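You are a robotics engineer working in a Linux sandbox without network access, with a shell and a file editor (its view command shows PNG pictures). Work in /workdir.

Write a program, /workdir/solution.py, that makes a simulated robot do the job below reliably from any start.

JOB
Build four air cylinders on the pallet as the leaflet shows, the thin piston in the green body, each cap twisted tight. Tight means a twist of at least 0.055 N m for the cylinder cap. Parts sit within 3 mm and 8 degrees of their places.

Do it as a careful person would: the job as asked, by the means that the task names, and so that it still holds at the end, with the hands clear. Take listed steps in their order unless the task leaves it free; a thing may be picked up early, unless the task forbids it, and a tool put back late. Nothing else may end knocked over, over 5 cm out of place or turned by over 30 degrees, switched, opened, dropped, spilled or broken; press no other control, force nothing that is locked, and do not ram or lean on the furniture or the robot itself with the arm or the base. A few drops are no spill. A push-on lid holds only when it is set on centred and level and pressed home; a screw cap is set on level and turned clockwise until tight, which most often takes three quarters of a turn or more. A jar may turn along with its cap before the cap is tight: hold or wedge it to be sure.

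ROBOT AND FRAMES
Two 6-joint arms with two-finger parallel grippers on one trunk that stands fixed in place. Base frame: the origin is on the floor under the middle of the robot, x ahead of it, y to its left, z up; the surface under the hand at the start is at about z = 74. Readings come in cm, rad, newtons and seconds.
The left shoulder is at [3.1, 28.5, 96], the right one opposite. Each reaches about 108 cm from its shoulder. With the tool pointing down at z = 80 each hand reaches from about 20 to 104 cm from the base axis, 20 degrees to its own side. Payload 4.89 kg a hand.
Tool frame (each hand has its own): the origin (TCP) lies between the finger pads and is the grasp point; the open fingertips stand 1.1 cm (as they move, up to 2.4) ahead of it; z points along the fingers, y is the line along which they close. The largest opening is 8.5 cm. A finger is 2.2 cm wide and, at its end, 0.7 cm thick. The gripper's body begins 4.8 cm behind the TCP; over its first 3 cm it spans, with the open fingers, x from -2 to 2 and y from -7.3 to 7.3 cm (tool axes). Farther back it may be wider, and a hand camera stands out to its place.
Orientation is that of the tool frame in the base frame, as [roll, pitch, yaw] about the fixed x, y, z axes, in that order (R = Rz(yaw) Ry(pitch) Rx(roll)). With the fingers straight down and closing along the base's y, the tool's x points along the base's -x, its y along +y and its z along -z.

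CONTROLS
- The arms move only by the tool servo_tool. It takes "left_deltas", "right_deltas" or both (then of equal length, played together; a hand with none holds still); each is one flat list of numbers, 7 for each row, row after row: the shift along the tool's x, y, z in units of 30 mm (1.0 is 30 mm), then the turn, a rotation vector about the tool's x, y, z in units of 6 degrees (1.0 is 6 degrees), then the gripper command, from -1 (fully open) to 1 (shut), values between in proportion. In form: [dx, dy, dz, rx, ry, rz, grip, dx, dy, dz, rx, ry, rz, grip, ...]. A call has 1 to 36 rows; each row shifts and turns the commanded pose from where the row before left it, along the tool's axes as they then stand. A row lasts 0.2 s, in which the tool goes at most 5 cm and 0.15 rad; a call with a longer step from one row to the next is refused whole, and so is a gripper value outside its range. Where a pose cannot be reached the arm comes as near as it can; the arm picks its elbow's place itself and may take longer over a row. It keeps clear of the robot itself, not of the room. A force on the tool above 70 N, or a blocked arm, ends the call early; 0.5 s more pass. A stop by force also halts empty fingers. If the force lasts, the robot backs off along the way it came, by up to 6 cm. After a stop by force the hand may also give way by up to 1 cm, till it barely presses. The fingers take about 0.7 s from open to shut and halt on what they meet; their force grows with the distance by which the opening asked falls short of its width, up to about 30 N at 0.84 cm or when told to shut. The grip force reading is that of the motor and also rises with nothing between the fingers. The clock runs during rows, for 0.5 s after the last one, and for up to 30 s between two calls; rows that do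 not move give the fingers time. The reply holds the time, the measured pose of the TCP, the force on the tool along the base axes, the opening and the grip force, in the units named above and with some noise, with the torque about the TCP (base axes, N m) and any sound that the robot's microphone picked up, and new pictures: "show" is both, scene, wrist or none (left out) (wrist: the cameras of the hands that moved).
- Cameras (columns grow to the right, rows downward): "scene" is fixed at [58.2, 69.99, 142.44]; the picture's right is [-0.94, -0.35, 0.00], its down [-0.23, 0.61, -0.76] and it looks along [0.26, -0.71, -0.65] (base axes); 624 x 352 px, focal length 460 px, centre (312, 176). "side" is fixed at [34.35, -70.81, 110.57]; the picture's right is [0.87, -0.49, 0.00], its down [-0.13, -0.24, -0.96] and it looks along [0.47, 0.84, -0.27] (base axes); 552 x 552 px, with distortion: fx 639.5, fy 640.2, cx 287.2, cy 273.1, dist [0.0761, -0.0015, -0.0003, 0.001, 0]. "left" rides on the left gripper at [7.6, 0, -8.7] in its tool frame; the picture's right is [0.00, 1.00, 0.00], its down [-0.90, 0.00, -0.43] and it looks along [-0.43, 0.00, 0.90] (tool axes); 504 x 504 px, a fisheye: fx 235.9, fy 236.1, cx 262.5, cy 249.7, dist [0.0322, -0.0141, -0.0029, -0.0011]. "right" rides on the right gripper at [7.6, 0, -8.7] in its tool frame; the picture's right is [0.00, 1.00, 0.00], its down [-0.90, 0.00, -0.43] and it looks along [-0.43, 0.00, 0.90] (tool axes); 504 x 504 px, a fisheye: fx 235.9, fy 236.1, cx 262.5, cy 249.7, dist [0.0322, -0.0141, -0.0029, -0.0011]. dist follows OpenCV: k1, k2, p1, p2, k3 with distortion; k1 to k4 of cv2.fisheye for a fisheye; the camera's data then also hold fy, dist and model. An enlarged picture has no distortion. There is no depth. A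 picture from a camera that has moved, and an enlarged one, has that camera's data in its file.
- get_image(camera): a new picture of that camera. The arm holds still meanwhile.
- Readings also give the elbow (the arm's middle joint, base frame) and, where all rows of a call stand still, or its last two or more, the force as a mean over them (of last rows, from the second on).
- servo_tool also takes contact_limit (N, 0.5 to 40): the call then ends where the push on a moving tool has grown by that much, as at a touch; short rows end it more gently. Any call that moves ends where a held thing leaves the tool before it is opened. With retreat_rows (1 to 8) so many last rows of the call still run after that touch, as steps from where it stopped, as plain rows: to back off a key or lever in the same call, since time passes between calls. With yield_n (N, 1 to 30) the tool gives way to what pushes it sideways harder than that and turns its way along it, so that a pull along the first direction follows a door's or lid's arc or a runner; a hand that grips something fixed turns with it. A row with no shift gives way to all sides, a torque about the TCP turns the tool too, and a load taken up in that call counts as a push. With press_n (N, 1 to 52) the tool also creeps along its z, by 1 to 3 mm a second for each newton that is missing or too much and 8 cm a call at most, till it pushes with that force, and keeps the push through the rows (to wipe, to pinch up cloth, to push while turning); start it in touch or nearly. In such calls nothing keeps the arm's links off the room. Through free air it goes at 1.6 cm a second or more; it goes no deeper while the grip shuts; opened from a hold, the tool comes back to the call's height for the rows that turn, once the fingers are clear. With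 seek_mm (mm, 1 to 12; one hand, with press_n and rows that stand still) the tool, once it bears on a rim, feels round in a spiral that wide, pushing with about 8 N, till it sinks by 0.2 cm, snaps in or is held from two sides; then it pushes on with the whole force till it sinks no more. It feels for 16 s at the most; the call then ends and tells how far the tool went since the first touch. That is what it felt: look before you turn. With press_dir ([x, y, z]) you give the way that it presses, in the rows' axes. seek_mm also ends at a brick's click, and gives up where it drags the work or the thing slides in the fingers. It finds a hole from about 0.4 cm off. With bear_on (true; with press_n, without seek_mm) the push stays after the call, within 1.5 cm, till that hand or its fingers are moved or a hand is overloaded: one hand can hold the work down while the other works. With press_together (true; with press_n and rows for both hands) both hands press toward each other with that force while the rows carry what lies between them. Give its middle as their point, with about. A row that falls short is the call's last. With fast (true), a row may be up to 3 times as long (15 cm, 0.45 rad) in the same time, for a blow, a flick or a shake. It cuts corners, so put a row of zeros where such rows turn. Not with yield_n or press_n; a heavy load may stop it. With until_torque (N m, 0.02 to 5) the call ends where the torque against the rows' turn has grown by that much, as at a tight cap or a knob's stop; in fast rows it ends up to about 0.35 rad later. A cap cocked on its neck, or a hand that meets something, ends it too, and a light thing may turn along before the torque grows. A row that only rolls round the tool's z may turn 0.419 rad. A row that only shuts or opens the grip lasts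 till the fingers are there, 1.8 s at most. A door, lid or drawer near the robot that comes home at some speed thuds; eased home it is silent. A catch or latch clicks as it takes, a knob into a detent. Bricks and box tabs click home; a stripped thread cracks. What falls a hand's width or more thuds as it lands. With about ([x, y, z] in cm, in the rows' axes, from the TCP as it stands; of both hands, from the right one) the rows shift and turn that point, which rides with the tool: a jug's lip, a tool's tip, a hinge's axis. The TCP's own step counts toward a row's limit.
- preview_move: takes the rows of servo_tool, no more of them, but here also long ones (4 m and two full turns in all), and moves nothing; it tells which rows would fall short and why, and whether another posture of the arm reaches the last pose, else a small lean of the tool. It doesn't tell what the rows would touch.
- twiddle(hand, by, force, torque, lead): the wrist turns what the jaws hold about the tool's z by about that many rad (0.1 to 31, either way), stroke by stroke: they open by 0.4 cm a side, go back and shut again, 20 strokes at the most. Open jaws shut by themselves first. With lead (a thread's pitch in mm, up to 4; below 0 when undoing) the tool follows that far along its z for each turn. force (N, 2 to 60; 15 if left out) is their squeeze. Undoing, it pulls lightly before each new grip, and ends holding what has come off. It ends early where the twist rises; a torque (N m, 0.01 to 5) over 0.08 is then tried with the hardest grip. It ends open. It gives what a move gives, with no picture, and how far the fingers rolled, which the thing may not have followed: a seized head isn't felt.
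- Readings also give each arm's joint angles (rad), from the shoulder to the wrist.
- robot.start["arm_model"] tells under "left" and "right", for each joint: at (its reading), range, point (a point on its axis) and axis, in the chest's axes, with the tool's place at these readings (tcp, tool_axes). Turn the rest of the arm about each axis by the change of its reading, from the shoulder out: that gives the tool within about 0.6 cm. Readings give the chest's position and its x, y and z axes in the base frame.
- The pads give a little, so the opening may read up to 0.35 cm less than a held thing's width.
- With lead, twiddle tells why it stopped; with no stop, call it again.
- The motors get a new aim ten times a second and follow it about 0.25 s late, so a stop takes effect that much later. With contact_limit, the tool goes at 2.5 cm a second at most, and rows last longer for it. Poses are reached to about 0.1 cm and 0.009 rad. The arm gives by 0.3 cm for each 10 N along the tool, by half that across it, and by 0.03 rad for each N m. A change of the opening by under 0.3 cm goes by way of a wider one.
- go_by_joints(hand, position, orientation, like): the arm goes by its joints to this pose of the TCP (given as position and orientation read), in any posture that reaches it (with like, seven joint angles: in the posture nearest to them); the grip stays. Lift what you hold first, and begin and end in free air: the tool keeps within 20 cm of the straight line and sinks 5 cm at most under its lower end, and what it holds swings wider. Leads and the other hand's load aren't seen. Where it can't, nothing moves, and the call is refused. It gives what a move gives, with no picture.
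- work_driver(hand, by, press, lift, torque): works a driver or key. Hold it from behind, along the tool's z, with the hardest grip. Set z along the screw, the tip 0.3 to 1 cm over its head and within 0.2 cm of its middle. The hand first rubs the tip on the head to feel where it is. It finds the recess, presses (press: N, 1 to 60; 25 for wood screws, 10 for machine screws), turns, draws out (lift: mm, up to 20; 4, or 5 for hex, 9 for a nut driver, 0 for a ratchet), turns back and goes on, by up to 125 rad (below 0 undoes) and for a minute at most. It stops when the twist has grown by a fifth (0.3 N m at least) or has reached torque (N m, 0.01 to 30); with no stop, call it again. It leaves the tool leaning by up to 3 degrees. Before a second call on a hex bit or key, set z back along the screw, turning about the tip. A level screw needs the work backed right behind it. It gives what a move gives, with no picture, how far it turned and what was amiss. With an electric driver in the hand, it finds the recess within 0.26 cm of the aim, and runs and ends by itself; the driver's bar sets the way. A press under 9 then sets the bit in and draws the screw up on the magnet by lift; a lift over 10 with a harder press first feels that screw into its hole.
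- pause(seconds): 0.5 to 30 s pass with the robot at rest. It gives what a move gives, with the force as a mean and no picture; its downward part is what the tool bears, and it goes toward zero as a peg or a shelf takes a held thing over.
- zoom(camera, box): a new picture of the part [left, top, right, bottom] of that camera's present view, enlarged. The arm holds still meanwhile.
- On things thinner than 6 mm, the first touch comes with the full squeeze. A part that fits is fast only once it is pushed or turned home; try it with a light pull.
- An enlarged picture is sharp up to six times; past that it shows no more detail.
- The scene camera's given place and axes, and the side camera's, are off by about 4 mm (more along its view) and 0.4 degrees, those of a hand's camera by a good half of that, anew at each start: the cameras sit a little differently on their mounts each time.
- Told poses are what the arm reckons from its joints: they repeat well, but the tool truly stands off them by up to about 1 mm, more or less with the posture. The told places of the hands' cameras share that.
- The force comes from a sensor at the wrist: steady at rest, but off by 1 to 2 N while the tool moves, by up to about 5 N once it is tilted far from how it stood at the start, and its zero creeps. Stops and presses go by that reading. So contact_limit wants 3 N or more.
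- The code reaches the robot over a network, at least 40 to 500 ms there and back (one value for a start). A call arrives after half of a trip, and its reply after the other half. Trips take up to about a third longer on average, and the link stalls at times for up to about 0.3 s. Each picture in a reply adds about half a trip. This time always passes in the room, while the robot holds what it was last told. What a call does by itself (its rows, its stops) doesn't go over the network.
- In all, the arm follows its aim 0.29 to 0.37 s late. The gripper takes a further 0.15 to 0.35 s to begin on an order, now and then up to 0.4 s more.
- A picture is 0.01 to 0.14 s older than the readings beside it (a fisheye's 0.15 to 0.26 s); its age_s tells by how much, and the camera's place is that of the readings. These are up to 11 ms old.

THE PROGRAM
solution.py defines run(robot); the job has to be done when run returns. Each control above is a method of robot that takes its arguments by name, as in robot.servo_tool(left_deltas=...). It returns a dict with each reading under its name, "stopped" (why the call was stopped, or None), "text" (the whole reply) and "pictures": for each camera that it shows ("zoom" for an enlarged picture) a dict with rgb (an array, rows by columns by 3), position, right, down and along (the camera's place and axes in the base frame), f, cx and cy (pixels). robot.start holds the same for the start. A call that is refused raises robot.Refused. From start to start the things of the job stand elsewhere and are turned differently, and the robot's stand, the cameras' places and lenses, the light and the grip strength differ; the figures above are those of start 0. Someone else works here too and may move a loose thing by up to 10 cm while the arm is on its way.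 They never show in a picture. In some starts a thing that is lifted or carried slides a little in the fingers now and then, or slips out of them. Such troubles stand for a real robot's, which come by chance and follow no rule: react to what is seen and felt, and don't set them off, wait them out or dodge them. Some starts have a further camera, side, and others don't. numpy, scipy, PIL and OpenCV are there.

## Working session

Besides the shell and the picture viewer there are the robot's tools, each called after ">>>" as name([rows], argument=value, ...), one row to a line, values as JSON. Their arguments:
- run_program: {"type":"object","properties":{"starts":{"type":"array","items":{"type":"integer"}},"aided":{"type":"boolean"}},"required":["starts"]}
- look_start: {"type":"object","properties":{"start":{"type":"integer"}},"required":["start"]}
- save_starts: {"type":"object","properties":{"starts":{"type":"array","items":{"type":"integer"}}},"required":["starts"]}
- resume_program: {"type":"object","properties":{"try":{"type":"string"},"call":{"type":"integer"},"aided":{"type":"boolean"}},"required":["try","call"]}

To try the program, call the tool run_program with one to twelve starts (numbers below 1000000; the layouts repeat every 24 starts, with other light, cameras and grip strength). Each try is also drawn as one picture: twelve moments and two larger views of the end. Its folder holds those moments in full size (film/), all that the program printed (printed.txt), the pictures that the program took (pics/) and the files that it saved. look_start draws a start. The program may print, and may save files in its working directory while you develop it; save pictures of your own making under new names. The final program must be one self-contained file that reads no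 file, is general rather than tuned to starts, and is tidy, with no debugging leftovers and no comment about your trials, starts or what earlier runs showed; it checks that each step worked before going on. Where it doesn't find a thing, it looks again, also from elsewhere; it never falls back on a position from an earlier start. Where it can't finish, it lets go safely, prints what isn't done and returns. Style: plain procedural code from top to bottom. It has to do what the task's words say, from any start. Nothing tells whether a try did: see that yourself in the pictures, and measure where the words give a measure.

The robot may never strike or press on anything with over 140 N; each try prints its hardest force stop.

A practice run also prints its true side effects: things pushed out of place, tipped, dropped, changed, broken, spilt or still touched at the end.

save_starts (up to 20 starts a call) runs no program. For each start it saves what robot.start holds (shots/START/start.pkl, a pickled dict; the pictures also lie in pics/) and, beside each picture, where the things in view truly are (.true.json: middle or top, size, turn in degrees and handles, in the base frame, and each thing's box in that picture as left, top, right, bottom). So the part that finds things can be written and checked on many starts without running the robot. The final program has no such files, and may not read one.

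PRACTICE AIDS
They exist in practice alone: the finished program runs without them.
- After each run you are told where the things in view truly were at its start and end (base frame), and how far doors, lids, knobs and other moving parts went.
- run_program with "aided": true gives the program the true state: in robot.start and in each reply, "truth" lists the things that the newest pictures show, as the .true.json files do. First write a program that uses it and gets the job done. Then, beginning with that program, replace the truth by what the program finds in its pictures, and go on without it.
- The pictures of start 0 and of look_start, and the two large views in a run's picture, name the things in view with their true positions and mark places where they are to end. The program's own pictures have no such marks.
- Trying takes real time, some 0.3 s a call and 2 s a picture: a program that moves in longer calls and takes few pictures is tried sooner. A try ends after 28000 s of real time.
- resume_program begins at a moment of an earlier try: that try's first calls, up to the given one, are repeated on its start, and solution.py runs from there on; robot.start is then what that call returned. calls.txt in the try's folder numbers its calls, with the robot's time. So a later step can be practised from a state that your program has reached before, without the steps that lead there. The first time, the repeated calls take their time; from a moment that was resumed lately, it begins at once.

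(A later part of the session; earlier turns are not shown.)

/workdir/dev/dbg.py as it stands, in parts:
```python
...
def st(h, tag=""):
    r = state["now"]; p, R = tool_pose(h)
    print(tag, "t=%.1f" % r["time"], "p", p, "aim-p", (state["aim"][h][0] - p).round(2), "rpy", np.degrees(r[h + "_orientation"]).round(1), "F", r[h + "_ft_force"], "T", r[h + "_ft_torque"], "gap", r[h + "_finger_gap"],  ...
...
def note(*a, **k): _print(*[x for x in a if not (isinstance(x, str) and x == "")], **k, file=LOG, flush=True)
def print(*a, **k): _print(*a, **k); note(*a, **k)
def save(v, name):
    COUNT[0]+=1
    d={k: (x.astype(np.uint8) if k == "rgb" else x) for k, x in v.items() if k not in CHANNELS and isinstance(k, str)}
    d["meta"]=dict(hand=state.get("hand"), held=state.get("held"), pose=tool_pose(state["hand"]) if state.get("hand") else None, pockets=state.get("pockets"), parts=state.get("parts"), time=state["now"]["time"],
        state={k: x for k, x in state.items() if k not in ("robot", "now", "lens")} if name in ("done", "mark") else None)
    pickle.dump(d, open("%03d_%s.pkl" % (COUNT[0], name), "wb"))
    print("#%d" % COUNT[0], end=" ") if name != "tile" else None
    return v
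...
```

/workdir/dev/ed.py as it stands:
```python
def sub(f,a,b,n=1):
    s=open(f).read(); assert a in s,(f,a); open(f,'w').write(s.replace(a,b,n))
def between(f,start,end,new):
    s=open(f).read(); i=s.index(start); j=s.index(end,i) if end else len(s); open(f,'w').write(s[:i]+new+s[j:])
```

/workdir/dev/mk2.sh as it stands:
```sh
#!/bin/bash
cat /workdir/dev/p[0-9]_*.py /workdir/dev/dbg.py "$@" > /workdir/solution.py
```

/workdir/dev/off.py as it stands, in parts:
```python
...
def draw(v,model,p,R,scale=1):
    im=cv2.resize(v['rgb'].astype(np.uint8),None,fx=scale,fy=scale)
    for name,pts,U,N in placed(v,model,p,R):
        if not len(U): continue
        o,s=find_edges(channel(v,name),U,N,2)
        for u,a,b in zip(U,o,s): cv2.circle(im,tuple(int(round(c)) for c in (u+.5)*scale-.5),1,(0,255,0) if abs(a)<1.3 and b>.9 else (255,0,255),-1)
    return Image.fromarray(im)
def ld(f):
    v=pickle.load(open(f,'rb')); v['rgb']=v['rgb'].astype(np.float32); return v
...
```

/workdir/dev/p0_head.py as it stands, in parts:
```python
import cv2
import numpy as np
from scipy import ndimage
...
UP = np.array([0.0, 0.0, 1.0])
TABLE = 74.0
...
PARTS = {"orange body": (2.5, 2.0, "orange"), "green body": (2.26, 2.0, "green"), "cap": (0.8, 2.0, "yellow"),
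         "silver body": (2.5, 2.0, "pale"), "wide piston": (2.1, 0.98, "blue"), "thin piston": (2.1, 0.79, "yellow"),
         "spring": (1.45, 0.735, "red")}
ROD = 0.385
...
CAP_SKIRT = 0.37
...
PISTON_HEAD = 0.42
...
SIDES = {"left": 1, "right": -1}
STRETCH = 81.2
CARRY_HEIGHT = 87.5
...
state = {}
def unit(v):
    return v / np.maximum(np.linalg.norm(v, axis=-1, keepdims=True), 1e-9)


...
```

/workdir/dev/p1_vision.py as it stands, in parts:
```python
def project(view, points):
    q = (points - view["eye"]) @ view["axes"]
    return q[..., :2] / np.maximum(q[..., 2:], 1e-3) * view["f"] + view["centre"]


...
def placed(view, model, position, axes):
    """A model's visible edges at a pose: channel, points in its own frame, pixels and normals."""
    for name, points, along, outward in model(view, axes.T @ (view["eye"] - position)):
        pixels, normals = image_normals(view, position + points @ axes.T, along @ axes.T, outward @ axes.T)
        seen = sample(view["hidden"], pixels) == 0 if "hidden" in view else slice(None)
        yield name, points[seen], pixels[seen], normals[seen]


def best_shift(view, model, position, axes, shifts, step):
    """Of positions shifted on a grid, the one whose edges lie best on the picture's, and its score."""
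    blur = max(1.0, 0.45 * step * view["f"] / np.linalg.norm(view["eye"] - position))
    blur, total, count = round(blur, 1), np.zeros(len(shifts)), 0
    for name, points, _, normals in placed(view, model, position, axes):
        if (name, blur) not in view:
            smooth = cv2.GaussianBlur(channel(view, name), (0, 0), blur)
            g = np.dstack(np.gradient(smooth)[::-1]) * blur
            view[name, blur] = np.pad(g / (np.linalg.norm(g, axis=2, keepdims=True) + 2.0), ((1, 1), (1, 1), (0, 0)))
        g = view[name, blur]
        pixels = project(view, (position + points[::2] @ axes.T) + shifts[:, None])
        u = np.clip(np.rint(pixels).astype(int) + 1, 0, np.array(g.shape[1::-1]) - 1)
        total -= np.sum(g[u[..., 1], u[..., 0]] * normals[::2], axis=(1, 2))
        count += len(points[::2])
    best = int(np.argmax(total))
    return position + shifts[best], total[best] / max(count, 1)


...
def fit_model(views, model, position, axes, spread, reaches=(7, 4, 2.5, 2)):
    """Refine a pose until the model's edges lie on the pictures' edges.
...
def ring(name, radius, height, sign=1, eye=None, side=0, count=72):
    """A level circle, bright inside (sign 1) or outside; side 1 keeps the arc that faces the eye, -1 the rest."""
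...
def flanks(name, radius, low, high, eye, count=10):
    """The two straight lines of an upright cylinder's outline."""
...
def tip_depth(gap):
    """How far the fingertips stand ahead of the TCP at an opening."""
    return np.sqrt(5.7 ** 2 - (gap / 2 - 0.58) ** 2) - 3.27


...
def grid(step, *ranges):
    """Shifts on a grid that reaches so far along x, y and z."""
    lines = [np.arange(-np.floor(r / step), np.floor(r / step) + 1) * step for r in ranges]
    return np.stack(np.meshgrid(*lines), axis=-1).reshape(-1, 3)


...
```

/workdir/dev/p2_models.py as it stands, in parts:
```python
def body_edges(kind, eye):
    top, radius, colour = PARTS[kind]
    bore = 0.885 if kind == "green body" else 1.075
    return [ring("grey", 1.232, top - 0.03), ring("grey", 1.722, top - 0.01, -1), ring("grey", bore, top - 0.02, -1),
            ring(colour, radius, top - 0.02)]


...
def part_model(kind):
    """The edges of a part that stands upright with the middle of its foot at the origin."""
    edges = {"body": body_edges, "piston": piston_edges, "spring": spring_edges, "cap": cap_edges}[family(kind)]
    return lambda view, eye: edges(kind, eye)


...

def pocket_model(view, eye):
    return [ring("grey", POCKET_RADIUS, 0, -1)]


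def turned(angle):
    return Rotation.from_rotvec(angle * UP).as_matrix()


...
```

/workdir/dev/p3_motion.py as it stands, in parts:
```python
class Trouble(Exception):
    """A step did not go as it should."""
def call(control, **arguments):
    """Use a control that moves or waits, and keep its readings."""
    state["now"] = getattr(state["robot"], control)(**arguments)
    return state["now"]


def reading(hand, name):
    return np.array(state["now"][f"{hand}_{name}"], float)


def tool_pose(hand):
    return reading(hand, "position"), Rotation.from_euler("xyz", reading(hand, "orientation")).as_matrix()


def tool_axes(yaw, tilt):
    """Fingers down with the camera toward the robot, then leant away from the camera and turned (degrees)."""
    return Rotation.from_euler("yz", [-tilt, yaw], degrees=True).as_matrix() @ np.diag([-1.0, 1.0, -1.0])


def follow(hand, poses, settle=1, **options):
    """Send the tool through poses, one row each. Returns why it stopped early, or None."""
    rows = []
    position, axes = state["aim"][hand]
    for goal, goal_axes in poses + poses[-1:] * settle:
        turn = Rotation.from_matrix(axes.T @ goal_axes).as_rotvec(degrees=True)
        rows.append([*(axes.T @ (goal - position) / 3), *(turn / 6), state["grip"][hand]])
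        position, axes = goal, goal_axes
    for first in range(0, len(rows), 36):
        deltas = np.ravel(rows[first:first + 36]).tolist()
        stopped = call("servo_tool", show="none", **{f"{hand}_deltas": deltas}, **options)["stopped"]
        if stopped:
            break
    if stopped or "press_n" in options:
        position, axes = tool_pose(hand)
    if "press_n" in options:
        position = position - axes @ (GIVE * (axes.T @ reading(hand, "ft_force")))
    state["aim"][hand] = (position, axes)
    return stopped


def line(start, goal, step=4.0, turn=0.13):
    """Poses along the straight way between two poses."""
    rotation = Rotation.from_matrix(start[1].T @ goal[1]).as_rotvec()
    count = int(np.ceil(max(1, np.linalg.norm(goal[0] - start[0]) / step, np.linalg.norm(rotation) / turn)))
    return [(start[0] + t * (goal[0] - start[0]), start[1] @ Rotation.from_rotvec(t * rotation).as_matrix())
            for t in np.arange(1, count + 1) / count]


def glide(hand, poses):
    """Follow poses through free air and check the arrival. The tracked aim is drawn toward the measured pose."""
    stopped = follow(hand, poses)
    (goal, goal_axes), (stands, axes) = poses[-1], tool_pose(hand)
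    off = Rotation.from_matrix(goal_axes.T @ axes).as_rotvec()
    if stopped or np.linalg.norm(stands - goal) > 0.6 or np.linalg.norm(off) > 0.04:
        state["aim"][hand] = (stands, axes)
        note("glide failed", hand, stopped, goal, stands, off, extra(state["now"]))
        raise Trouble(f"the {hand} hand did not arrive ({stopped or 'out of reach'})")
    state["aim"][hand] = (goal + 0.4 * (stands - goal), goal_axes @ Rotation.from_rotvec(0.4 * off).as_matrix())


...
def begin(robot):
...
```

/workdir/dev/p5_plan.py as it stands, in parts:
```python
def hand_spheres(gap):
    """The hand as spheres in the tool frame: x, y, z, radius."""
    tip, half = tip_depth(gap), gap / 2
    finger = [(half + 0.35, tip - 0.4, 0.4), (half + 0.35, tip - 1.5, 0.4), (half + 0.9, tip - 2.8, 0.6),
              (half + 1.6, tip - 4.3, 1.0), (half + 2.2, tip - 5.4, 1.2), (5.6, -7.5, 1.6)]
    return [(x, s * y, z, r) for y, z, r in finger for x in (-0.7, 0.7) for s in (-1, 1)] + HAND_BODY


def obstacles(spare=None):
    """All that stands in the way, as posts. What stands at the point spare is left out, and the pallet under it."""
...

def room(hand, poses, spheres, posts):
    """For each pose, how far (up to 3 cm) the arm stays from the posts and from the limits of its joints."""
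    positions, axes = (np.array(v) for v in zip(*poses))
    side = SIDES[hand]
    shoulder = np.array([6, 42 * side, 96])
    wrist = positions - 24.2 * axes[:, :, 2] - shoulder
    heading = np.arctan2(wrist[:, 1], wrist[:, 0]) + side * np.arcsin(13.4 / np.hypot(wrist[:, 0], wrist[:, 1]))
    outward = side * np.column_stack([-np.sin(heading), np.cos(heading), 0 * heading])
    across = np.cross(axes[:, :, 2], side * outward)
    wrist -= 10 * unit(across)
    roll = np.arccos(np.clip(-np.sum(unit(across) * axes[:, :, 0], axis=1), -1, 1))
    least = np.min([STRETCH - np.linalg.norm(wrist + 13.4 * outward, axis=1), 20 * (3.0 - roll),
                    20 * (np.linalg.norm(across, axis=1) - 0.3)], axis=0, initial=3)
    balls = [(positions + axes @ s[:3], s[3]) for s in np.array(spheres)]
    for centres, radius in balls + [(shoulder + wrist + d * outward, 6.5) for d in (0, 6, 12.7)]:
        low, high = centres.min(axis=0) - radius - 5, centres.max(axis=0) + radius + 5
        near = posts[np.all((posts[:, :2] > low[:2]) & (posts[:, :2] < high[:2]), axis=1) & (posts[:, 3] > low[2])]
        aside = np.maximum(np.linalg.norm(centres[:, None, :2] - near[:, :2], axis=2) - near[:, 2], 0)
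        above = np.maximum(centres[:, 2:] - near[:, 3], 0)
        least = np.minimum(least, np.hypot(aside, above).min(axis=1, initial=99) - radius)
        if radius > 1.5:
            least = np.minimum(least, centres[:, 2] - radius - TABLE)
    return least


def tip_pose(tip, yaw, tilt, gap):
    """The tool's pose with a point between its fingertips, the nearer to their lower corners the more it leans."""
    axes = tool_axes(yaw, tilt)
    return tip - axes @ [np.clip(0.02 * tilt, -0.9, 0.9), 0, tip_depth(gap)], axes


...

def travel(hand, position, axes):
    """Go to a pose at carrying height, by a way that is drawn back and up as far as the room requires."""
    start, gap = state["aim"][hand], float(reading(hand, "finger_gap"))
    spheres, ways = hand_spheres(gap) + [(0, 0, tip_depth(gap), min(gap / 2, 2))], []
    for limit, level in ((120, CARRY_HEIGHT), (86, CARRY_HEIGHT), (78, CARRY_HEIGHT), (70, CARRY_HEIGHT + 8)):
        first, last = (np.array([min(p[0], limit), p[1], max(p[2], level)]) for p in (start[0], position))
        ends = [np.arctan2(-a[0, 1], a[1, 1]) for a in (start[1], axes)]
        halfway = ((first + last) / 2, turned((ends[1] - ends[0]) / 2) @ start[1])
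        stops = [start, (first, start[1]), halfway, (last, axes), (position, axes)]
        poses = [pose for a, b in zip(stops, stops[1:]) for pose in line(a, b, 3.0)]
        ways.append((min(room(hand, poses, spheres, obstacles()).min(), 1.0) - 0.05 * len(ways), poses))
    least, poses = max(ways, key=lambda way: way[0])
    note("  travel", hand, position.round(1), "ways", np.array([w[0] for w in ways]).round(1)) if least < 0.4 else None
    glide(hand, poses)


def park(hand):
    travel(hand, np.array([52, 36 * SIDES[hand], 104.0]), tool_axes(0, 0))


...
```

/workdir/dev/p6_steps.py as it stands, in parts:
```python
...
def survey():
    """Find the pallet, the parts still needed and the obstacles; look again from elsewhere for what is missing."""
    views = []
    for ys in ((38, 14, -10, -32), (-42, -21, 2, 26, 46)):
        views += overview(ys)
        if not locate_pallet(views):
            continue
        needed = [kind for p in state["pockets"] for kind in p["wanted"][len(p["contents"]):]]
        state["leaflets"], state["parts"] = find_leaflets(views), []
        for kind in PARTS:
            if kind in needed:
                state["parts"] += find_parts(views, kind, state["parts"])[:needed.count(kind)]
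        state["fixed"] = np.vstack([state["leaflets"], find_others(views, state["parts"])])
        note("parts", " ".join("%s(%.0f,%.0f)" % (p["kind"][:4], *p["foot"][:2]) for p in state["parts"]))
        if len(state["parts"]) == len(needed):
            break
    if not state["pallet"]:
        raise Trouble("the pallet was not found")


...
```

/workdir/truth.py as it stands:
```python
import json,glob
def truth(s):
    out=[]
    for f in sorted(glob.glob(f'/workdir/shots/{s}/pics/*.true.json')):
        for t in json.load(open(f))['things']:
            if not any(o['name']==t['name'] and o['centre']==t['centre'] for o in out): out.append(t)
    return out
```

View /workdir/m.png

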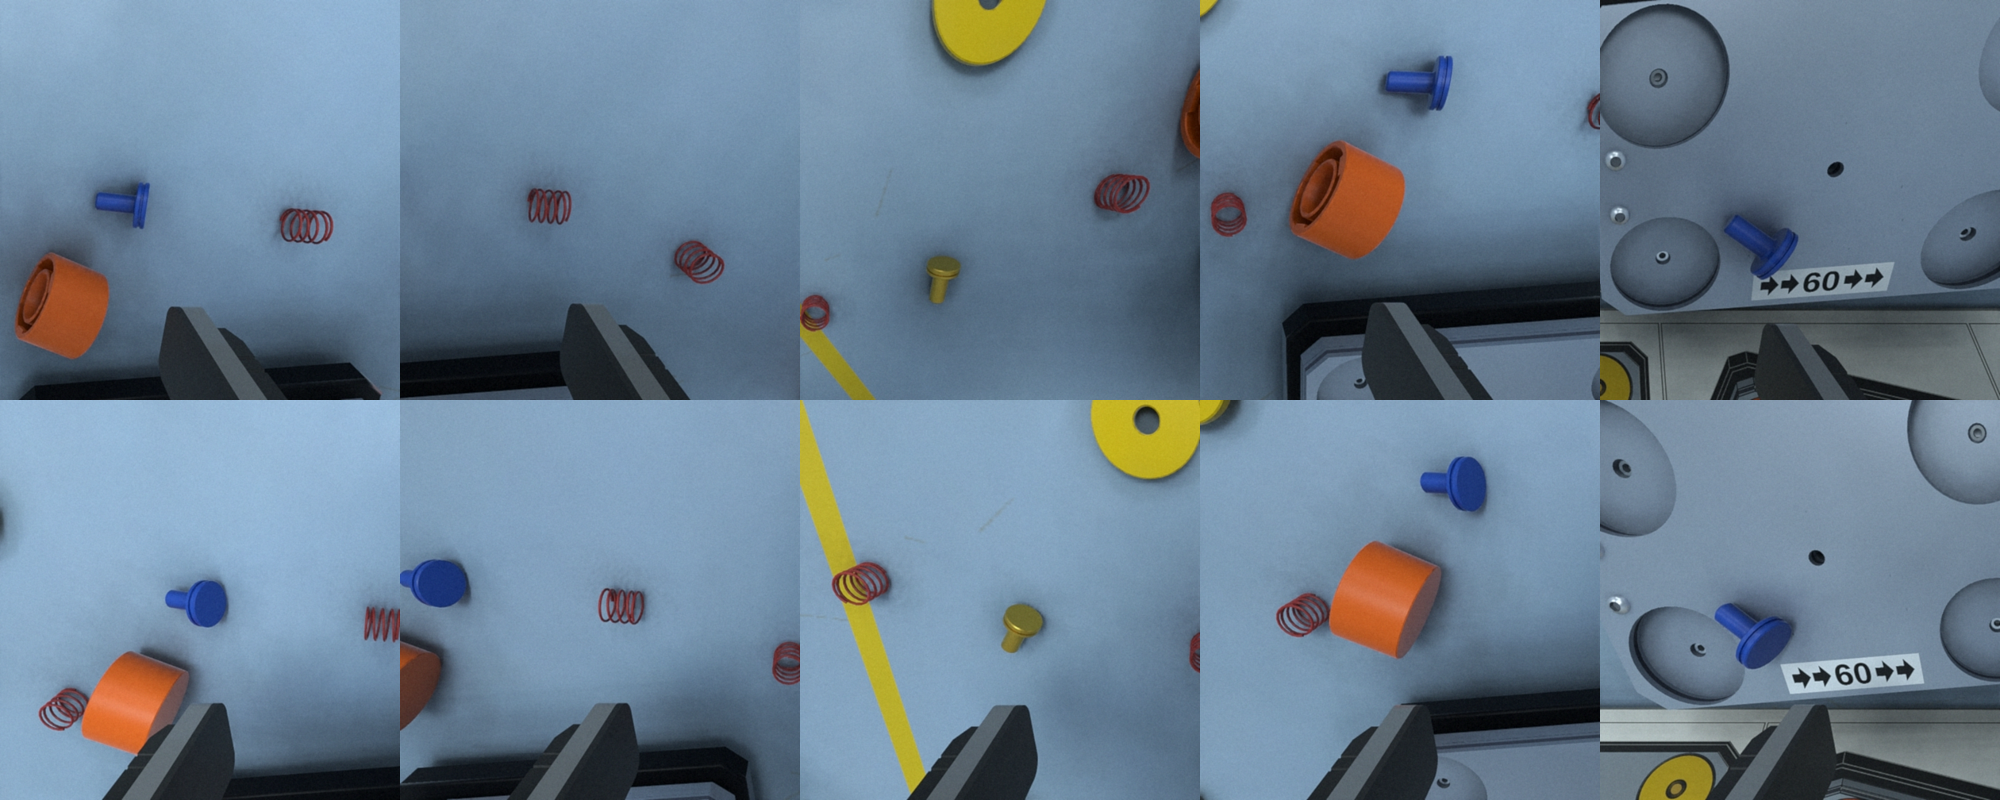

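```bash
cd /workdir; cat > dev/e18.py <<'E'
def run(robot):
    begin(robot)
    print("\n".join(l for l in robot.start["text"].split("\n") if not l.startswith(("right","chest"))))
    state["grip"]["left"] = 0.37
    a = state["aim"]["left"]
    follow("left", [a]); st("left", "still")
    follow("left", [(a[0] + 2 * UP, a[1])]); st("left", "up2")
    p = state["now"]["left_position"]; o = state["now"]["left_orientation"]
    try:
        r = call("go_by_joints", hand="left", position=p, orientation=o, like=state["now"]["left_joint angles"])
        print("GBJ", r["stopped"])
    except robot.Refused as e:
        print("refused", e)
    a = state["aim"]["left"] = tool_pose("left")
    follow("left", [a]); st("left", "still")
    follow("left", [(a[0] + [-2, 2, 2], a[1])]); st("left", "up2")
    try:
        r = call("go_by_joints", hand="left", position=[60,20,100], orientation=[3.1416,0,3.1416], like=[0.2,0.07,0,1.75,1.8,1.57,0.2])
        print("GBJ", r["stopped"]); st("left","home"); print(r["left_joint angles"])
    except robot.Refused as e:
        print("refused", e)
E
dev/mk2.sh dev/e18.py
```

```text
(no output)
```

>>> resume_program(try="025_start49", call=45)

```text
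start 49: the program ran to its end; ended at 107 s after 8 calls; force stops 0; side effects: none; picture: runs/027_start49/film.png
truly, at the start (base frame, cm): assembly pallet middle [85.7, 10.6, 76.0], turned -3.0 degrees; wide-bore cylinder body middle [75.2, 32.5, 75.2], turned -64.0 degrees; wide piston middle [85.9, 31.2, 75.0], turned -42.0 degrees; coil spring middle [67.6, 13.2, 74.7], turned 140.0 degrees; narrow-bore cylinder body middle [93.5, 33.9, 75.1], turned 77.0 degrees; thin piston middle [63.6, 14.1, 75.0], turned -126.0 degrees; coil spring middle [91.7, -10.4, 74.7], turned 96.0 degrees; wide-bore cylinder body middle [81.6, 24.6, 75.2], turned 54.0 degrees; wide piston middle [65.1, 3.0, 75.0], turned 25.0 degrees; coil spring middle [68.5, 25.6, 74.7], turned 67.0 degrees; wide-bore cylinder body middle [67.1, 35.1, 75.2], turned -53.0 degrees; wide piston middle [73.3, 5.9, 75.0], turned 46.0 degrees; coil spring middle [83.5, -11.1, 74.7], turned 8.0 degrees; cylinder cap middle [73.6, 25.6, 74.4], turned 82.0 degrees; cylinder cap middle [70.2, -7.0, 74.4], turned -175.0 degrees; cylinder cap middle [88.2, -17.9, 74.4], turned -131.0 degrees
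truly, at the end (base frame, cm): assembly pallet middle [85.7, 10.6, 76.0], turned -3.0 degrees; wide-bore cylinder body middle [75.2, 32.5, 75.2], turned -64.0 degrees; wide piston middle [85.9, 31.2, 75.0], turned -42.0 degrees; coil spring middle [67.6, 13.2, 74.7], turned 140.0 degrees; narrow-bore cylinder body middle [93.5, 33.9, 75.1], turned 77.0 degrees; thin piston middle [63.6, 14.1, 75.0], turned -126.0 degrees; coil spring middle [91.7, -10.4, 74.7], turned 96.0 degrees; wide-bore cylinder body middle [81.6, 24.6, 75.2], turned 54.0 degrees; wide piston middle [73.8, -2.4, 74.7], turned 6.0 degrees; coil spring middle [68.5, 25.6, 74.7], turned 67.0 degrees; wide-bore cylinder body middle [67.1, 35.1, 75.2], turned -53.0 degrees; wide piston middle [73.3, 5.9, 75.0], turned 46.0 degrees; coil spring middle [83.5, -11.1, 74.7], turned 8.0 degrees; cylinder cap middle [73.6, 25.6, 74.4], turned 82.0 degrees; cylinder cap middle [70.2, -7.0, 74.4], turned -175.0 degrees; cylinder cap middle [88.2, -17.9, 74.4], turned -131.0 degrees
time: 97.1
left_position: [73.02, -3.54, 87.46]
left_orientation: [-3.138, -1.134, 1.27]
left_ft_force: [2.6, -5.5, -1.0]
left_mean force: [2.7, -5.31, -1.02]
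left_ft_torque: [0.45, 0.13, 0.54]
left_finger_gap: 5.19
left_gripper_force: 0.1
left_joint angles: [0.682, 1.422, 0.0, 0.106, 0.85, 2.567, -0.808]
left_elbow: [38.21, 15.0, 102.29]
left joints allow a turn about the tool's z of: [2.269, -3.84]
still t=99.6 p [73.02 -3.54 87.46] aim-p [0. 0. 0.] rpy [-179.8  -65.    72.8] F [2.8, -5.4, -1.0] T [0.44, 0.13, 0.57] gap 2.73 gf 0.0 left joints allow a turn about the tool's z of: [2.269, -3.84]
up2 t=101.0 p [72.91 -3.49 89.42] aim-p [ 0.11 -0.05  0.04] rpy [-179.9  -65.    72.8] F [2.7, -5.0, -0.6] T [0.38, 0.17, 0.53] gap 2.73 gf 0.1 left joints allow a turn about the tool's z of: [2.094, -3.84]
GBJ None
still t=103.3 p [72.91 -3.49 89.42] aim-p [0.   0.01 0.  ] rpy [-179.9  -65.    72.8] F [2.8, -4.8, -0.5] T [0.36, 0.16, 0.53] gap 2.73 gf 0.0 left joints allow a turn about the tool's z of: [2.094, -3.84]
up2 t=104.6 p [70.91 -1.52 91.43] aim-p [ 0.    0.04 -0.01] rpy [-179.8  -65.    72.8] F [2.7, -5.8, -0.9] T [0.46, 0.14, 0.55] gap 2.73 gf 0.0 left joints allow a turn about the tool's z of: [2.269, -3.84]
GBJ None
home t=106.9 p [ 59.97  20.03 100.03] aim-p [ 10.94 -21.51  -8.61] rpy [ 180.     0.  -179.8] F [0.4, -0.5, -0.5] T [0.1, 0.04, 0.0] gap 2.73 gf 0.0 
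[0.155, 0.232, 0.0, 1.679, 1.911, 1.571, 0.159]
```

```bash
cd /workdir
grep -h "travel" runs/02[34]*/log.txt runs/02[34]*/printed.txt | sort | uniq -c | head -30; grep -h "^ADD" runs/02[34]*/printed.txt runs/024*/log.txt | sed 's/.*room/room/' | cut -d' ' -f1-8 | sort | uniq -c | sort -k3,3n | head -20; cat dev/t12.py | head -50
```

```text
      3   travel left [ 84.3   2.  106. ] ways [-0.9 -1.  -1.  -1.1]
      1 room 1.5 left tilt 0.0 yaws -15 0
      1 room 1.5 left tilt 0.0 yaws -20 0
      1 room 1.5 left tilt 0.0 yaws -60 0
      1 room 1.5 left tilt 0.0 yaws 10 10
      1 room 1.5 left tilt 0.0 yaws 45 0
      1 room 1.5 left tilt 0.0 yaws 5 10
      1 room 1.5 left tilt 10.0 yaws -30 0
      1 room 1.5 left tilt 10.0 yaws 0 -5
      1 room 1.5 left tilt 10.0 yaws 0 0
      1 room 1.5 left tilt 10.0 yaws 0 10
      1 room 1.5 left tilt 10.0 yaws 0 5
      1 room 1.5 left tilt 10.0 yaws 50 -5
      1 room 1.5 left tilt 12.5 yaws -45 0
      1 room 1.5 left tilt 2.5 yaws -45 -15
      1 room 1.5 left tilt 2.5 yaws 0 0
      1 room 1.5 left tilt 2.5 yaws 45 0
      1 room 1.5 left tilt 5.0 yaws -40 10
      1 room 1.5 left tilt 5.0 yaws 0 -5
      1 room 1.5 left tilt 7.5 yaws 0 10
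      1 room 1.5 left tilt 7.5 yaws 60 0
from off import *
import time
def note(*a,**k): print(*a,**k)
import off
def prep(s):
    V=tiles(s); state.update(parts=[],pockets=[],pallet=None,hand=None)
    off.note=lambda *a,**k:None
    locate_pallet(V)
    needed=[k for p in state['pockets'] for k in p['wanted']]
    state['leaflets']=find_leaflets(V)
    for kind in PARTS: state['parts']+=find_parts(V,kind,state['parts'])[:needed.count(kind)]
    state['fixed']=np.vstack([state['leaflets'],find_others(V,state['parts'])])
    return dict(state)
def one(s):
    f='/workdir/dev/cache_%d.pkl'%s
    if not os.path.exists(f): pickle.dump(prep(s),open(f,'wb'))
    state.update(pickle.load(open(f,'rb'))); out='%d:'%s; t0=time.time()
    for layer in range(4):
        for pocket in sorted(state['pockets'],key=lambda p:-p['place'][1]):
            kind=pocket['wanted'][layer]; part=max((p for p in state['parts'] if p['kind']==kind),key=lambda p:p['foot'][1])
            pl=plan_carry(kind,part['foot'],mouth_of(pocket),22.5)
            if pl[0]<.8: out+=' <relay %.1f %s %.0f %d %d>'%plan_carry(kind,part['foot'],free_spot(),40)
            out+=' %s%s%d'%(kind[:2],pl[1][0].upper(),pl[2])+('' if pl[0]>1.2 else '[%.1f %d %d (%.0f,%.0f)]'%(pl[0],pl[3],pl[4],*part['foot'][:2]))
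            state['parts']=[p for p in state['parts'] if p is not part]; pocket['contents'].append(kind)
            if layer==3:
                top=mouth_of(pocket)+.43*UP
                plans=[(*best_yaw(h,top,t,2.3,-60),h,t) for h in SIDES for t in range(0,26,5)]
                l,y,h,t=max(plans,key=lambda p:p[0]-.03*p[3]); out+='/%s%d'%(h[0],t)+('' if l>1.2 else '[%.1f]'%l)
    return out+' %.0fs'%(time.time()-t0)
if __name__=='__main__':
    from multiprocessing import Pool
    for l in Pool(2).imap(one,SS): print(l)grep: runs/02[34]*/log.txt: No such file or directory
grep: runs/024*/log.txt: No such file or directory
```

View /workdir/start0/pics/000_scene.png

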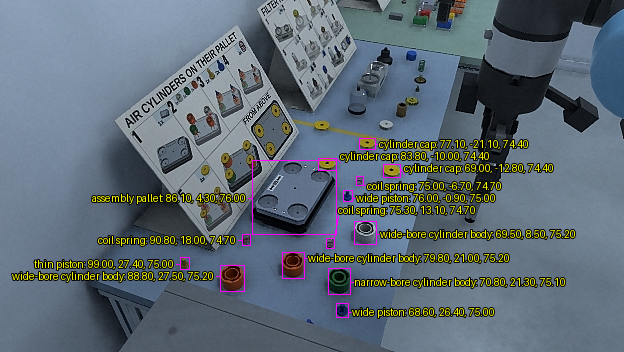

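```bash
cd /workdir; cat dev/ed.py; cp -r dev dev_bak1; cat > dev/x.py <<'E'
from ed import *
sub('p3_motion.py','''        stopped = call("servo_tool", show="none", **{f"{hand}_deltas": deltas}, **options)["stopped"]
        if stopped:''','''        reply = call("servo_tool", show="none", **{f"{hand}_deltas": deltas}, **options)
        stopped = reply["stopped"] or ("out of reach" if "out of reach" in reply["text"] else None)
        if stopped:''')
sub('p3_motion.py','''({stopped or 'out of reach'})''','''({stopped or 'off its aim'})''')
sub('p3_motion.py','''def follow(hand''','''def yaw_and_tilt(axes):
    return np.degrees([np.arctan2(-axes[0, 1], axes[1, 1]), np.arctan2(-axes[2, 0], -axes[2, 2])])


def follow(hand''')
between('p5_plan.py','def travel(','def park(','''def ways(start, goal):
    """Ways between two poses at carrying height: the plainest first, then drawn back, higher, upright, or turning round."""
    (yaw, tilt), (end_yaw, end_tilt) = yaw_and_tilt(start[1]), yaw_and_tilt(goal[1])
    shortest = (end_yaw - yaw + 180) % 360 - 180
    for turn, lean, (limit, level) in product((shortest, shortest - np.copysign(360, shortest)), (1, 0),
                                              ((120, 0), (86, 0), (78, 0), (70, 8))):
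        first, last = (np.array([min(p[0], limit), p[1], max(p[2], CARRY_HEIGHT + level)]) for p in (start[0], goal[0]))
        middle = [(first + t * (last - first), tool_axes(yaw + t * turn, lean * (tilt + t * (end_tilt - tilt))))
                  for t in np.linspace(0, 1, 2 + int(abs(turn) / 40))]
        stops = [start, (first, start[1]), *middle[lean:len(middle) - lean], (last, goal[1]), goal]
        yield [pose for a, b in zip(stops, stops[1:]) for pose in line(a, b, 3.0)]


def travel(hand, position, axes):
    """Go to a pose by the first way that leaves room enough."""
    start, gap, posts = state["aim"][hand], float(reading(hand, "finger_gap")), obstacles()
    spheres = hand_spheres(gap) + [(0, 0, tip_depth(gap), min(gap / 2, 2))]
    at_start, at_goal = room(hand, [start, (position, axes)], spheres, posts)
    best = (-np.inf, None)
    for count, poses in enumerate(ways(start, (position, axes))):
        least = room(hand, poses, spheres, posts).min()
        if least > best[0] + 0.1:
            best = (least, poses)
        if least > min(at_start, at_goal, 1.0) - 0.1:
            break
    note("  travel", hand, position.round(1), count, np.array([best[0], at_start, at_goal]).round(1)) if count or best[0] < 0.4 else None
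    if best[0] < min(at_start, 0) - 0.5:
        raise Trouble(f"the {hand} hand has no clear way")
    glide(hand, best[1])


''')
sub('p0_head.py','import cv2\n','from itertools import product\n\nimport cv2\n')
between('p5_plan.py','def room(','def tip_pose(','''def room(hand, poses, spheres, posts):
    """For each pose, how far (up to 3 cm) the arm stays from the posts, the table and the limits of its joints."""
    positions, axes = (np.array(v) for v in zip(*poses))
    side = SIDES[hand]
    shoulder = np.array([6, 42 * side, 96])
    wrist = positions - 24.2 * axes[:, :, 2] - shoulder
    heading = np.arctan2(wrist[:, 1], wrist[:, 0]) + side * np.arcsin(13.4 / np.hypot(wrist[:, 0], wrist[:, 1]))
    outward = side * np.column_stack([-np.sin(heading), np.cos(heading), 0 * heading])
    across = np.cross(axes[:, :, 2], side * outward)
    wrist += 13.4 * outward - 10 * unit(across)
    stretch = np.linalg.norm(wrist, axis=1)
    bend = np.sqrt(np.maximum(41 ** 2 - stretch ** 2 / 4, 0))
    elbow = 0.52 * wrist + bend[:, None] * unit(np.cross(wrist, side * outward))
    roll = np.arccos(np.clip(-np.sum(unit(across) * axes[:, :, 0], axis=1), -1, 1))
    least = np.min([STRETCH - stretch, 20 * (3.0 - roll), 20 * (np.linalg.norm(across, axis=1) - 0.3)], axis=0, initial=3)
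    balls = [(positions + axes @ s[:3], s[3]) for s in np.array(spheres)]
    balls += [(shoulder + wrist - d * outward, 6.5) for d in (0.7, 7.4, 13.4)]
    balls += [(shoulder + wrist + t * (elbow - wrist), 5.0) for t in (0.2, 0.4, 0.6, 0.8)]
    for centres, radius in balls:
        low, high = centres.min(axis=0) - radius - 5, centres.max(axis=0) + radius + 5
        near = posts[np.all((posts[:, :2] > low[:2]) & (posts[:, :2] < high[:2]), axis=1) & (posts[:, 3] > low[2])]
        aside = np.maximum(np.linalg.norm(centres[:, None, :2] - near[:, :2], axis=2) - near[:, 2], 0)
        above = np.maximum(centres[:, 2:] - near[:, 3], 0)
        least = np.minimum(least, np.hypot(aside, above).min(axis=1, initial=99) - radius)
        if radius > 1.5:
            least = np.minimum(least, centres[:, 2] - radius - TABLE)
    return least


''')
sub('p6_steps.py','(-42, -21, 2, 26, 46)','(-42, -21, 6, 26, 46)')
E
cd dev; python x.py; cat > t21.py <<'E'
from off import *
# check elbow + stretch against readings
for hand,p,o,el,q3 in (('left',[73.26,-4.22,79.51],[-3.138,-1.136,1.22],[37.91,14.7,102.39],.328),('left',[73.02,-3.54,87.46],[-3.138,-1.134,1.27],[38.21,15.0,102.29],.106),('left',[52.99,18.34,104.5],[3.141,0,-3.141],[8.69,40.71,138.38],1.752),('right',[64.55,-23.69,108.98],[-3.14,-.002,-3.138],[16.8,-40.4,137.1],1.41)):
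    positions=np.array([p]); axes=Rotation.from_euler('xyz',o).as_matrix()[None]
    side = SIDES[hand]
    shoulder = np.array([6, 42 * side, 96])
    wrist = positions - 24.2 * axes[:, :, 2] - shoulder
    heading = np.arctan2(wrist[:, 1], wrist[:, 0]) + side * np.arcsin(13.4 / np.hypot(wrist[:, 0], wrist[:, 1]))
    outward = side * np.column_stack([-np.sin(heading), np.cos(heading), 0 * heading])
    across = np.cross(axes[:, :, 2], side * outward)
    wrist += 13.4 * outward - 10 * unit(across)
    stretch = np.linalg.norm(wrist, axis=1)
    bend = np.sqrt(np.maximum(41 ** 2 - stretch ** 2 / 4, 0))
    elbow = 0.52 * wrist + bend[:, None] * unit(np.cross(wrist, side * outward))
    print(shoulder+elbow, el, stretch, np.sqrt(42.5**2+39.2**2+2*42.5*39.2*np.cos(q3)), yaw_and_tilt(axes[0]))
E
python t21.py
```

```text
def sub(f,a,b,n=1):
    s=open(f).read(); assert a in s,(f,a); open(f,'w').write(s.replace(a,b,n))
def between(f,start,end,new):
    s=open(f).read(); i=s.index(start); j=s.index(end,i) if end else len(s); open(f,'w').write(s[:i]+new+s[j:])
[[ 38.326  15.257 103.308]] [37.91, 14.7, 102.39] [80.607] 80.60555939582653 [-109.912  -65.088]
[[ 38.452  15.633 104.271]] [38.21, 15.0, 102.29] [81.58] 81.58546650491856 [-107.048  -64.974]
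[[  7.513  41.679 137.648]] [8.69, 40.71, 138.38] [52.352] 52.36810147817815 [ 0.034 -0.   ]
[[ 15.983 -41.165 136.74 ]] [16.8, -40.4, 137.1] [62.26] 62.260401268388065 [ 0.206 -0.115]
```

```bash
cd /workdir/dev; cat > x.py <<'E'
from ed import *
sub('p5_plan.py','41 ** 2','40.85 ** 2')
sub('p2_models.py','''def pocket_model(''','''def cylinders(kind):
    """A part's outer shape as a stack of cylinders: the radius, the lower and the upper end of each."""
    height, radius, _ = PARTS[kind]
    if "piston" in kind:
        return [(radius, 0, PISTON_HEAD), (ROD, PISTON_HEAD, height)]
    return [(radius, CAP_SKIRT * (kind == "cap"), height)]


def extent(kind, direction):
    """How far a part reaches from its middle in a direction, which is given in the part's own axes."""
    across, middle = np.hypot(direction[0], direction[1]), PARTS[kind][0] / 2
    return max(radius * across + (end - middle) * direction[2] for radius, *ends in cylinders(kind) for end in ends)


def outline_model(kind):
    """The outline of a part as it is seen from any side, with the rings on a body's open end where that shows."""
    def model(view, eye):
        edges, colour = [], PARTS[kind][2]
        for radius, low, high in cylinders(kind):
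            arcs = [ring(colour, radius, z, 1, eye, -1 if s * (eye[2] - z) > 0 else 1) for z, s in ((low, -1), (high, 1))]
            sides = flanks(colour, radius, low, high, eye, int(7 * (high - low)))
            for (_, points, along, outward), end in zip((*arcs, sides), (-UP, UP, 0)):
                clear = np.ones(len(points), bool)
                for r, a, b in set(cylinders(kind)) - {(radius, low, high)}:
                    sight = points + np.arange(-2.5, 2.5, 0.07)[:, None, None] * unit(eye - points)
                    clear = ~np.any((np.hypot(sight[..., 0], sight[..., 1]) < r) & (a < sight[..., 2]) & (sight[..., 2] < b), axis=0)
                edges.append((colour, points[clear], along[clear], (outward + end)[clear]))
        return edges + (body_edges(kind, eye)[:3] if "body" in kind and unit(eye)[2] > 0.35 else [])
    return model


def attitudes(kind):
    """The axes of a part that stands, that lies on its side turned every way, or that is upside down."""
    lean = 106 if "piston" in kind else 90
    angles = [(0, 0)] + [(lean, heading) for heading in range(0, 180 if kind == "spring" else 360, 10)]
    return Rotation.from_euler("yz", angles + [(180, 0)] * (kind != "spring"), degrees=True).as_matrix()


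def match_part(views, kind, model, axes, middles, step):
    """The best of several places for the middle of a part with these axes: the match in all views, and its foot."""
    feet = middles - PARTS[kind][0] / 2 * axes[:, 2]
    centre = feet.mean(axis=0)
    scores = sum(edge_scores(view, model, centre, axes, feet - centre, step) for view in views)
    return scores.max(), feet[np.argmax(scores)], axes


def fit_fallen(views, kind, rests):
    """Find how a part lies that rests on one of many points: its foot, its axes and the share of its edges found."""
    model, height = outline_model(kind), PARTS[kind][0]
    tries = [match_part(views, kind, model, axes, rests + extent(kind, -axes[2]) * UP, 0.25) for axes in attitudes(kind)]
    tries.sort(key=lambda t: -t[0])
    if kind == "spring":
        model, middle = part_model(kind), tries[0][1] + height / 2 * tries[0][2][:, 2]
        tries = [match_part(views, kind, model, axes @ turned(spin), middle + grid(0.07, 0.28, 0.28, 0), 0.07)
                 for axes in attitudes(kind) for spin in np.arange(12) * np.pi / 6]
        tries.sort(key=lambda t: -t[0])
    fits = [fit_model(views, model, foot, axes, [0.3] * 3 + [0.2] * 3, (5, 3, 2) if kind == "spring" else (9, 6, 4, 2.5, 2))
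            for _, foot, axes in tries[:6]]
    return max(fits, key=lambda f: (f[2] - 0.45) * sum(len(e[1]) for v in views for e in placed(v, model, *f[:2])))


def pocket_model(''')
sub('p1_vision.py','''def best_shift(view, model, position, axes, shifts, step):
    """Of positions shifted on a grid, the one whose edges lie best on the picture's, and its score."""''','''def edge_scores(view, model, position, axes, shifts, step):
    """For positions shifted on a grid, how well the model's edges lie on the picture's."""''')
sub('p1_vision.py','''    best = int(np.argmax(total))
    return position + shifts[best], total[best] / max(count, 1)
''','''    return total / max(count, 1)


def best_shift(view, model, position, axes, shifts, step):
    scores = edge_scores(view, model, position, axes, shifts, step)
    return position + shifts[np.argmax(scores)], scores.max()
''')
E
python x.py; cat > t22.py <<'E'
from off import *
import time
fs=sorted(glob.glob('/workdir/runs/025_start53/*_stray.pkl'))
cases=[(0,'wide piston',(65.8,-2),74),(1,'spring',(66.9,6.1),74),(2,'thin piston',(70.4,-17.3),74),(3,'orange body',(70.1,-4.6),74),(4,'wide piston',(83.2,.4),78.04),(2,'spring',(71.2,-9),74),(3,'wide piston',(65.8,-2),74),(1,'spring',(69.6,13.2),74),(0,'spring',(65.8,-2),74),(0,'thin piston',(65.8,-2),74),(3,'silver body',(70.1,-4.6),74),(4,'silver body',(83.2,.4),78.04)]
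def one(c):
    i,kind,xy,z=c
    V=[ld(f) for f in fs[2*i:2*i+2]]; t0=time.time()
    rests=np.array([xy[0]+.8,xy[1]-.6,74])+grid(.25,2,2,0)
    if z>75: rests=np.vstack([rests+dz*UP for dz in (0,3.42,4.04,5.9)])
    foot,axes,share=fit_fallen(V,kind,rests)
    a=axes[:,2]; mid=foot+a*PARTS[kind][0]/2
    print(kind,xy,mid,'lean %.0f head %.0f share %.2f'%(np.degrees(np.arccos(a[2])),np.degrees(np.arctan2(a[1],a[0])),share),'support %.2f'%(mid[2]-extent(kind,-axes[2])),'%.1fs'%(time.time()-t0))
    model=part_model(kind) if kind=='spring' else outline_model(kind)
    out=[]
    for v in V:
        u=project(v,mid)*2; out.append(draw(v,model,foot,axes,2).crop((u[0]-160,u[1]-160,u[0]+160,u[1]+160)))
    return out
W=Image.new('RGB',(6*320,4*320))
for k,c in enumerate(cases):
    for j,im in enumerate(one(c)): W.paste(im,((k%6)*320,(k//6*2+j)*320))
W.save('/workdir/m.png')
E
python t22.py
```

```text
wide piston (65.8, -2) [65.825 -1.992 74.672] lean 110 head -89 share 0.72 support 73.95 0.4s
spring (66.9, 6.1) [66.874  6.084 74.745] lean 90 head 85 share 0.81 support 74.01 0.6s
thin piston (70.4, -17.3) [ 70.316 -17.329  74.637] lean 106 head -33 share 0.86 support 73.98 0.4s
orange body (70.1, -4.6) [70.06  -4.572 75.956] lean 90 head 65 share 0.76 support 73.95 0.3s
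wide piston (83.2, 0.4) [83.166  0.377 78.785] lean 110 head -120 share 0.61 support 78.06 0.6s
spring (71.2, -9) [71.232 -8.979 74.709] lean 1 head 59 share 0.46 support 73.97 0.6s
wide piston (65.8, -2) [65.777 -1.974 74.654] lean 111 head -90 share 0.67 support 73.92 0.4s
spring (69.6, 13.2) [69.62  13.236 74.693] lean 1 head 49 share 0.63 support 73.95 0.5s
spring (65.8, -2) [67.99  -3.602 74.719] lean 93 head 63 share 0.14 support 73.95 0.5s
thin piston (65.8, -2) [68.695 -4.726 75.011] lean 171 head -19 share 0.41 support 73.92 0.4s
silver body (70.1, -4.6) [71.973 -5.511 76.051] lean 93 head 56 share 0.38 support 73.99 0.4s
silver body (83.2, 0.4) [85.325  0.655 80.082] lean 87 head -36 share 0.30 support 78.01 0.8s
```

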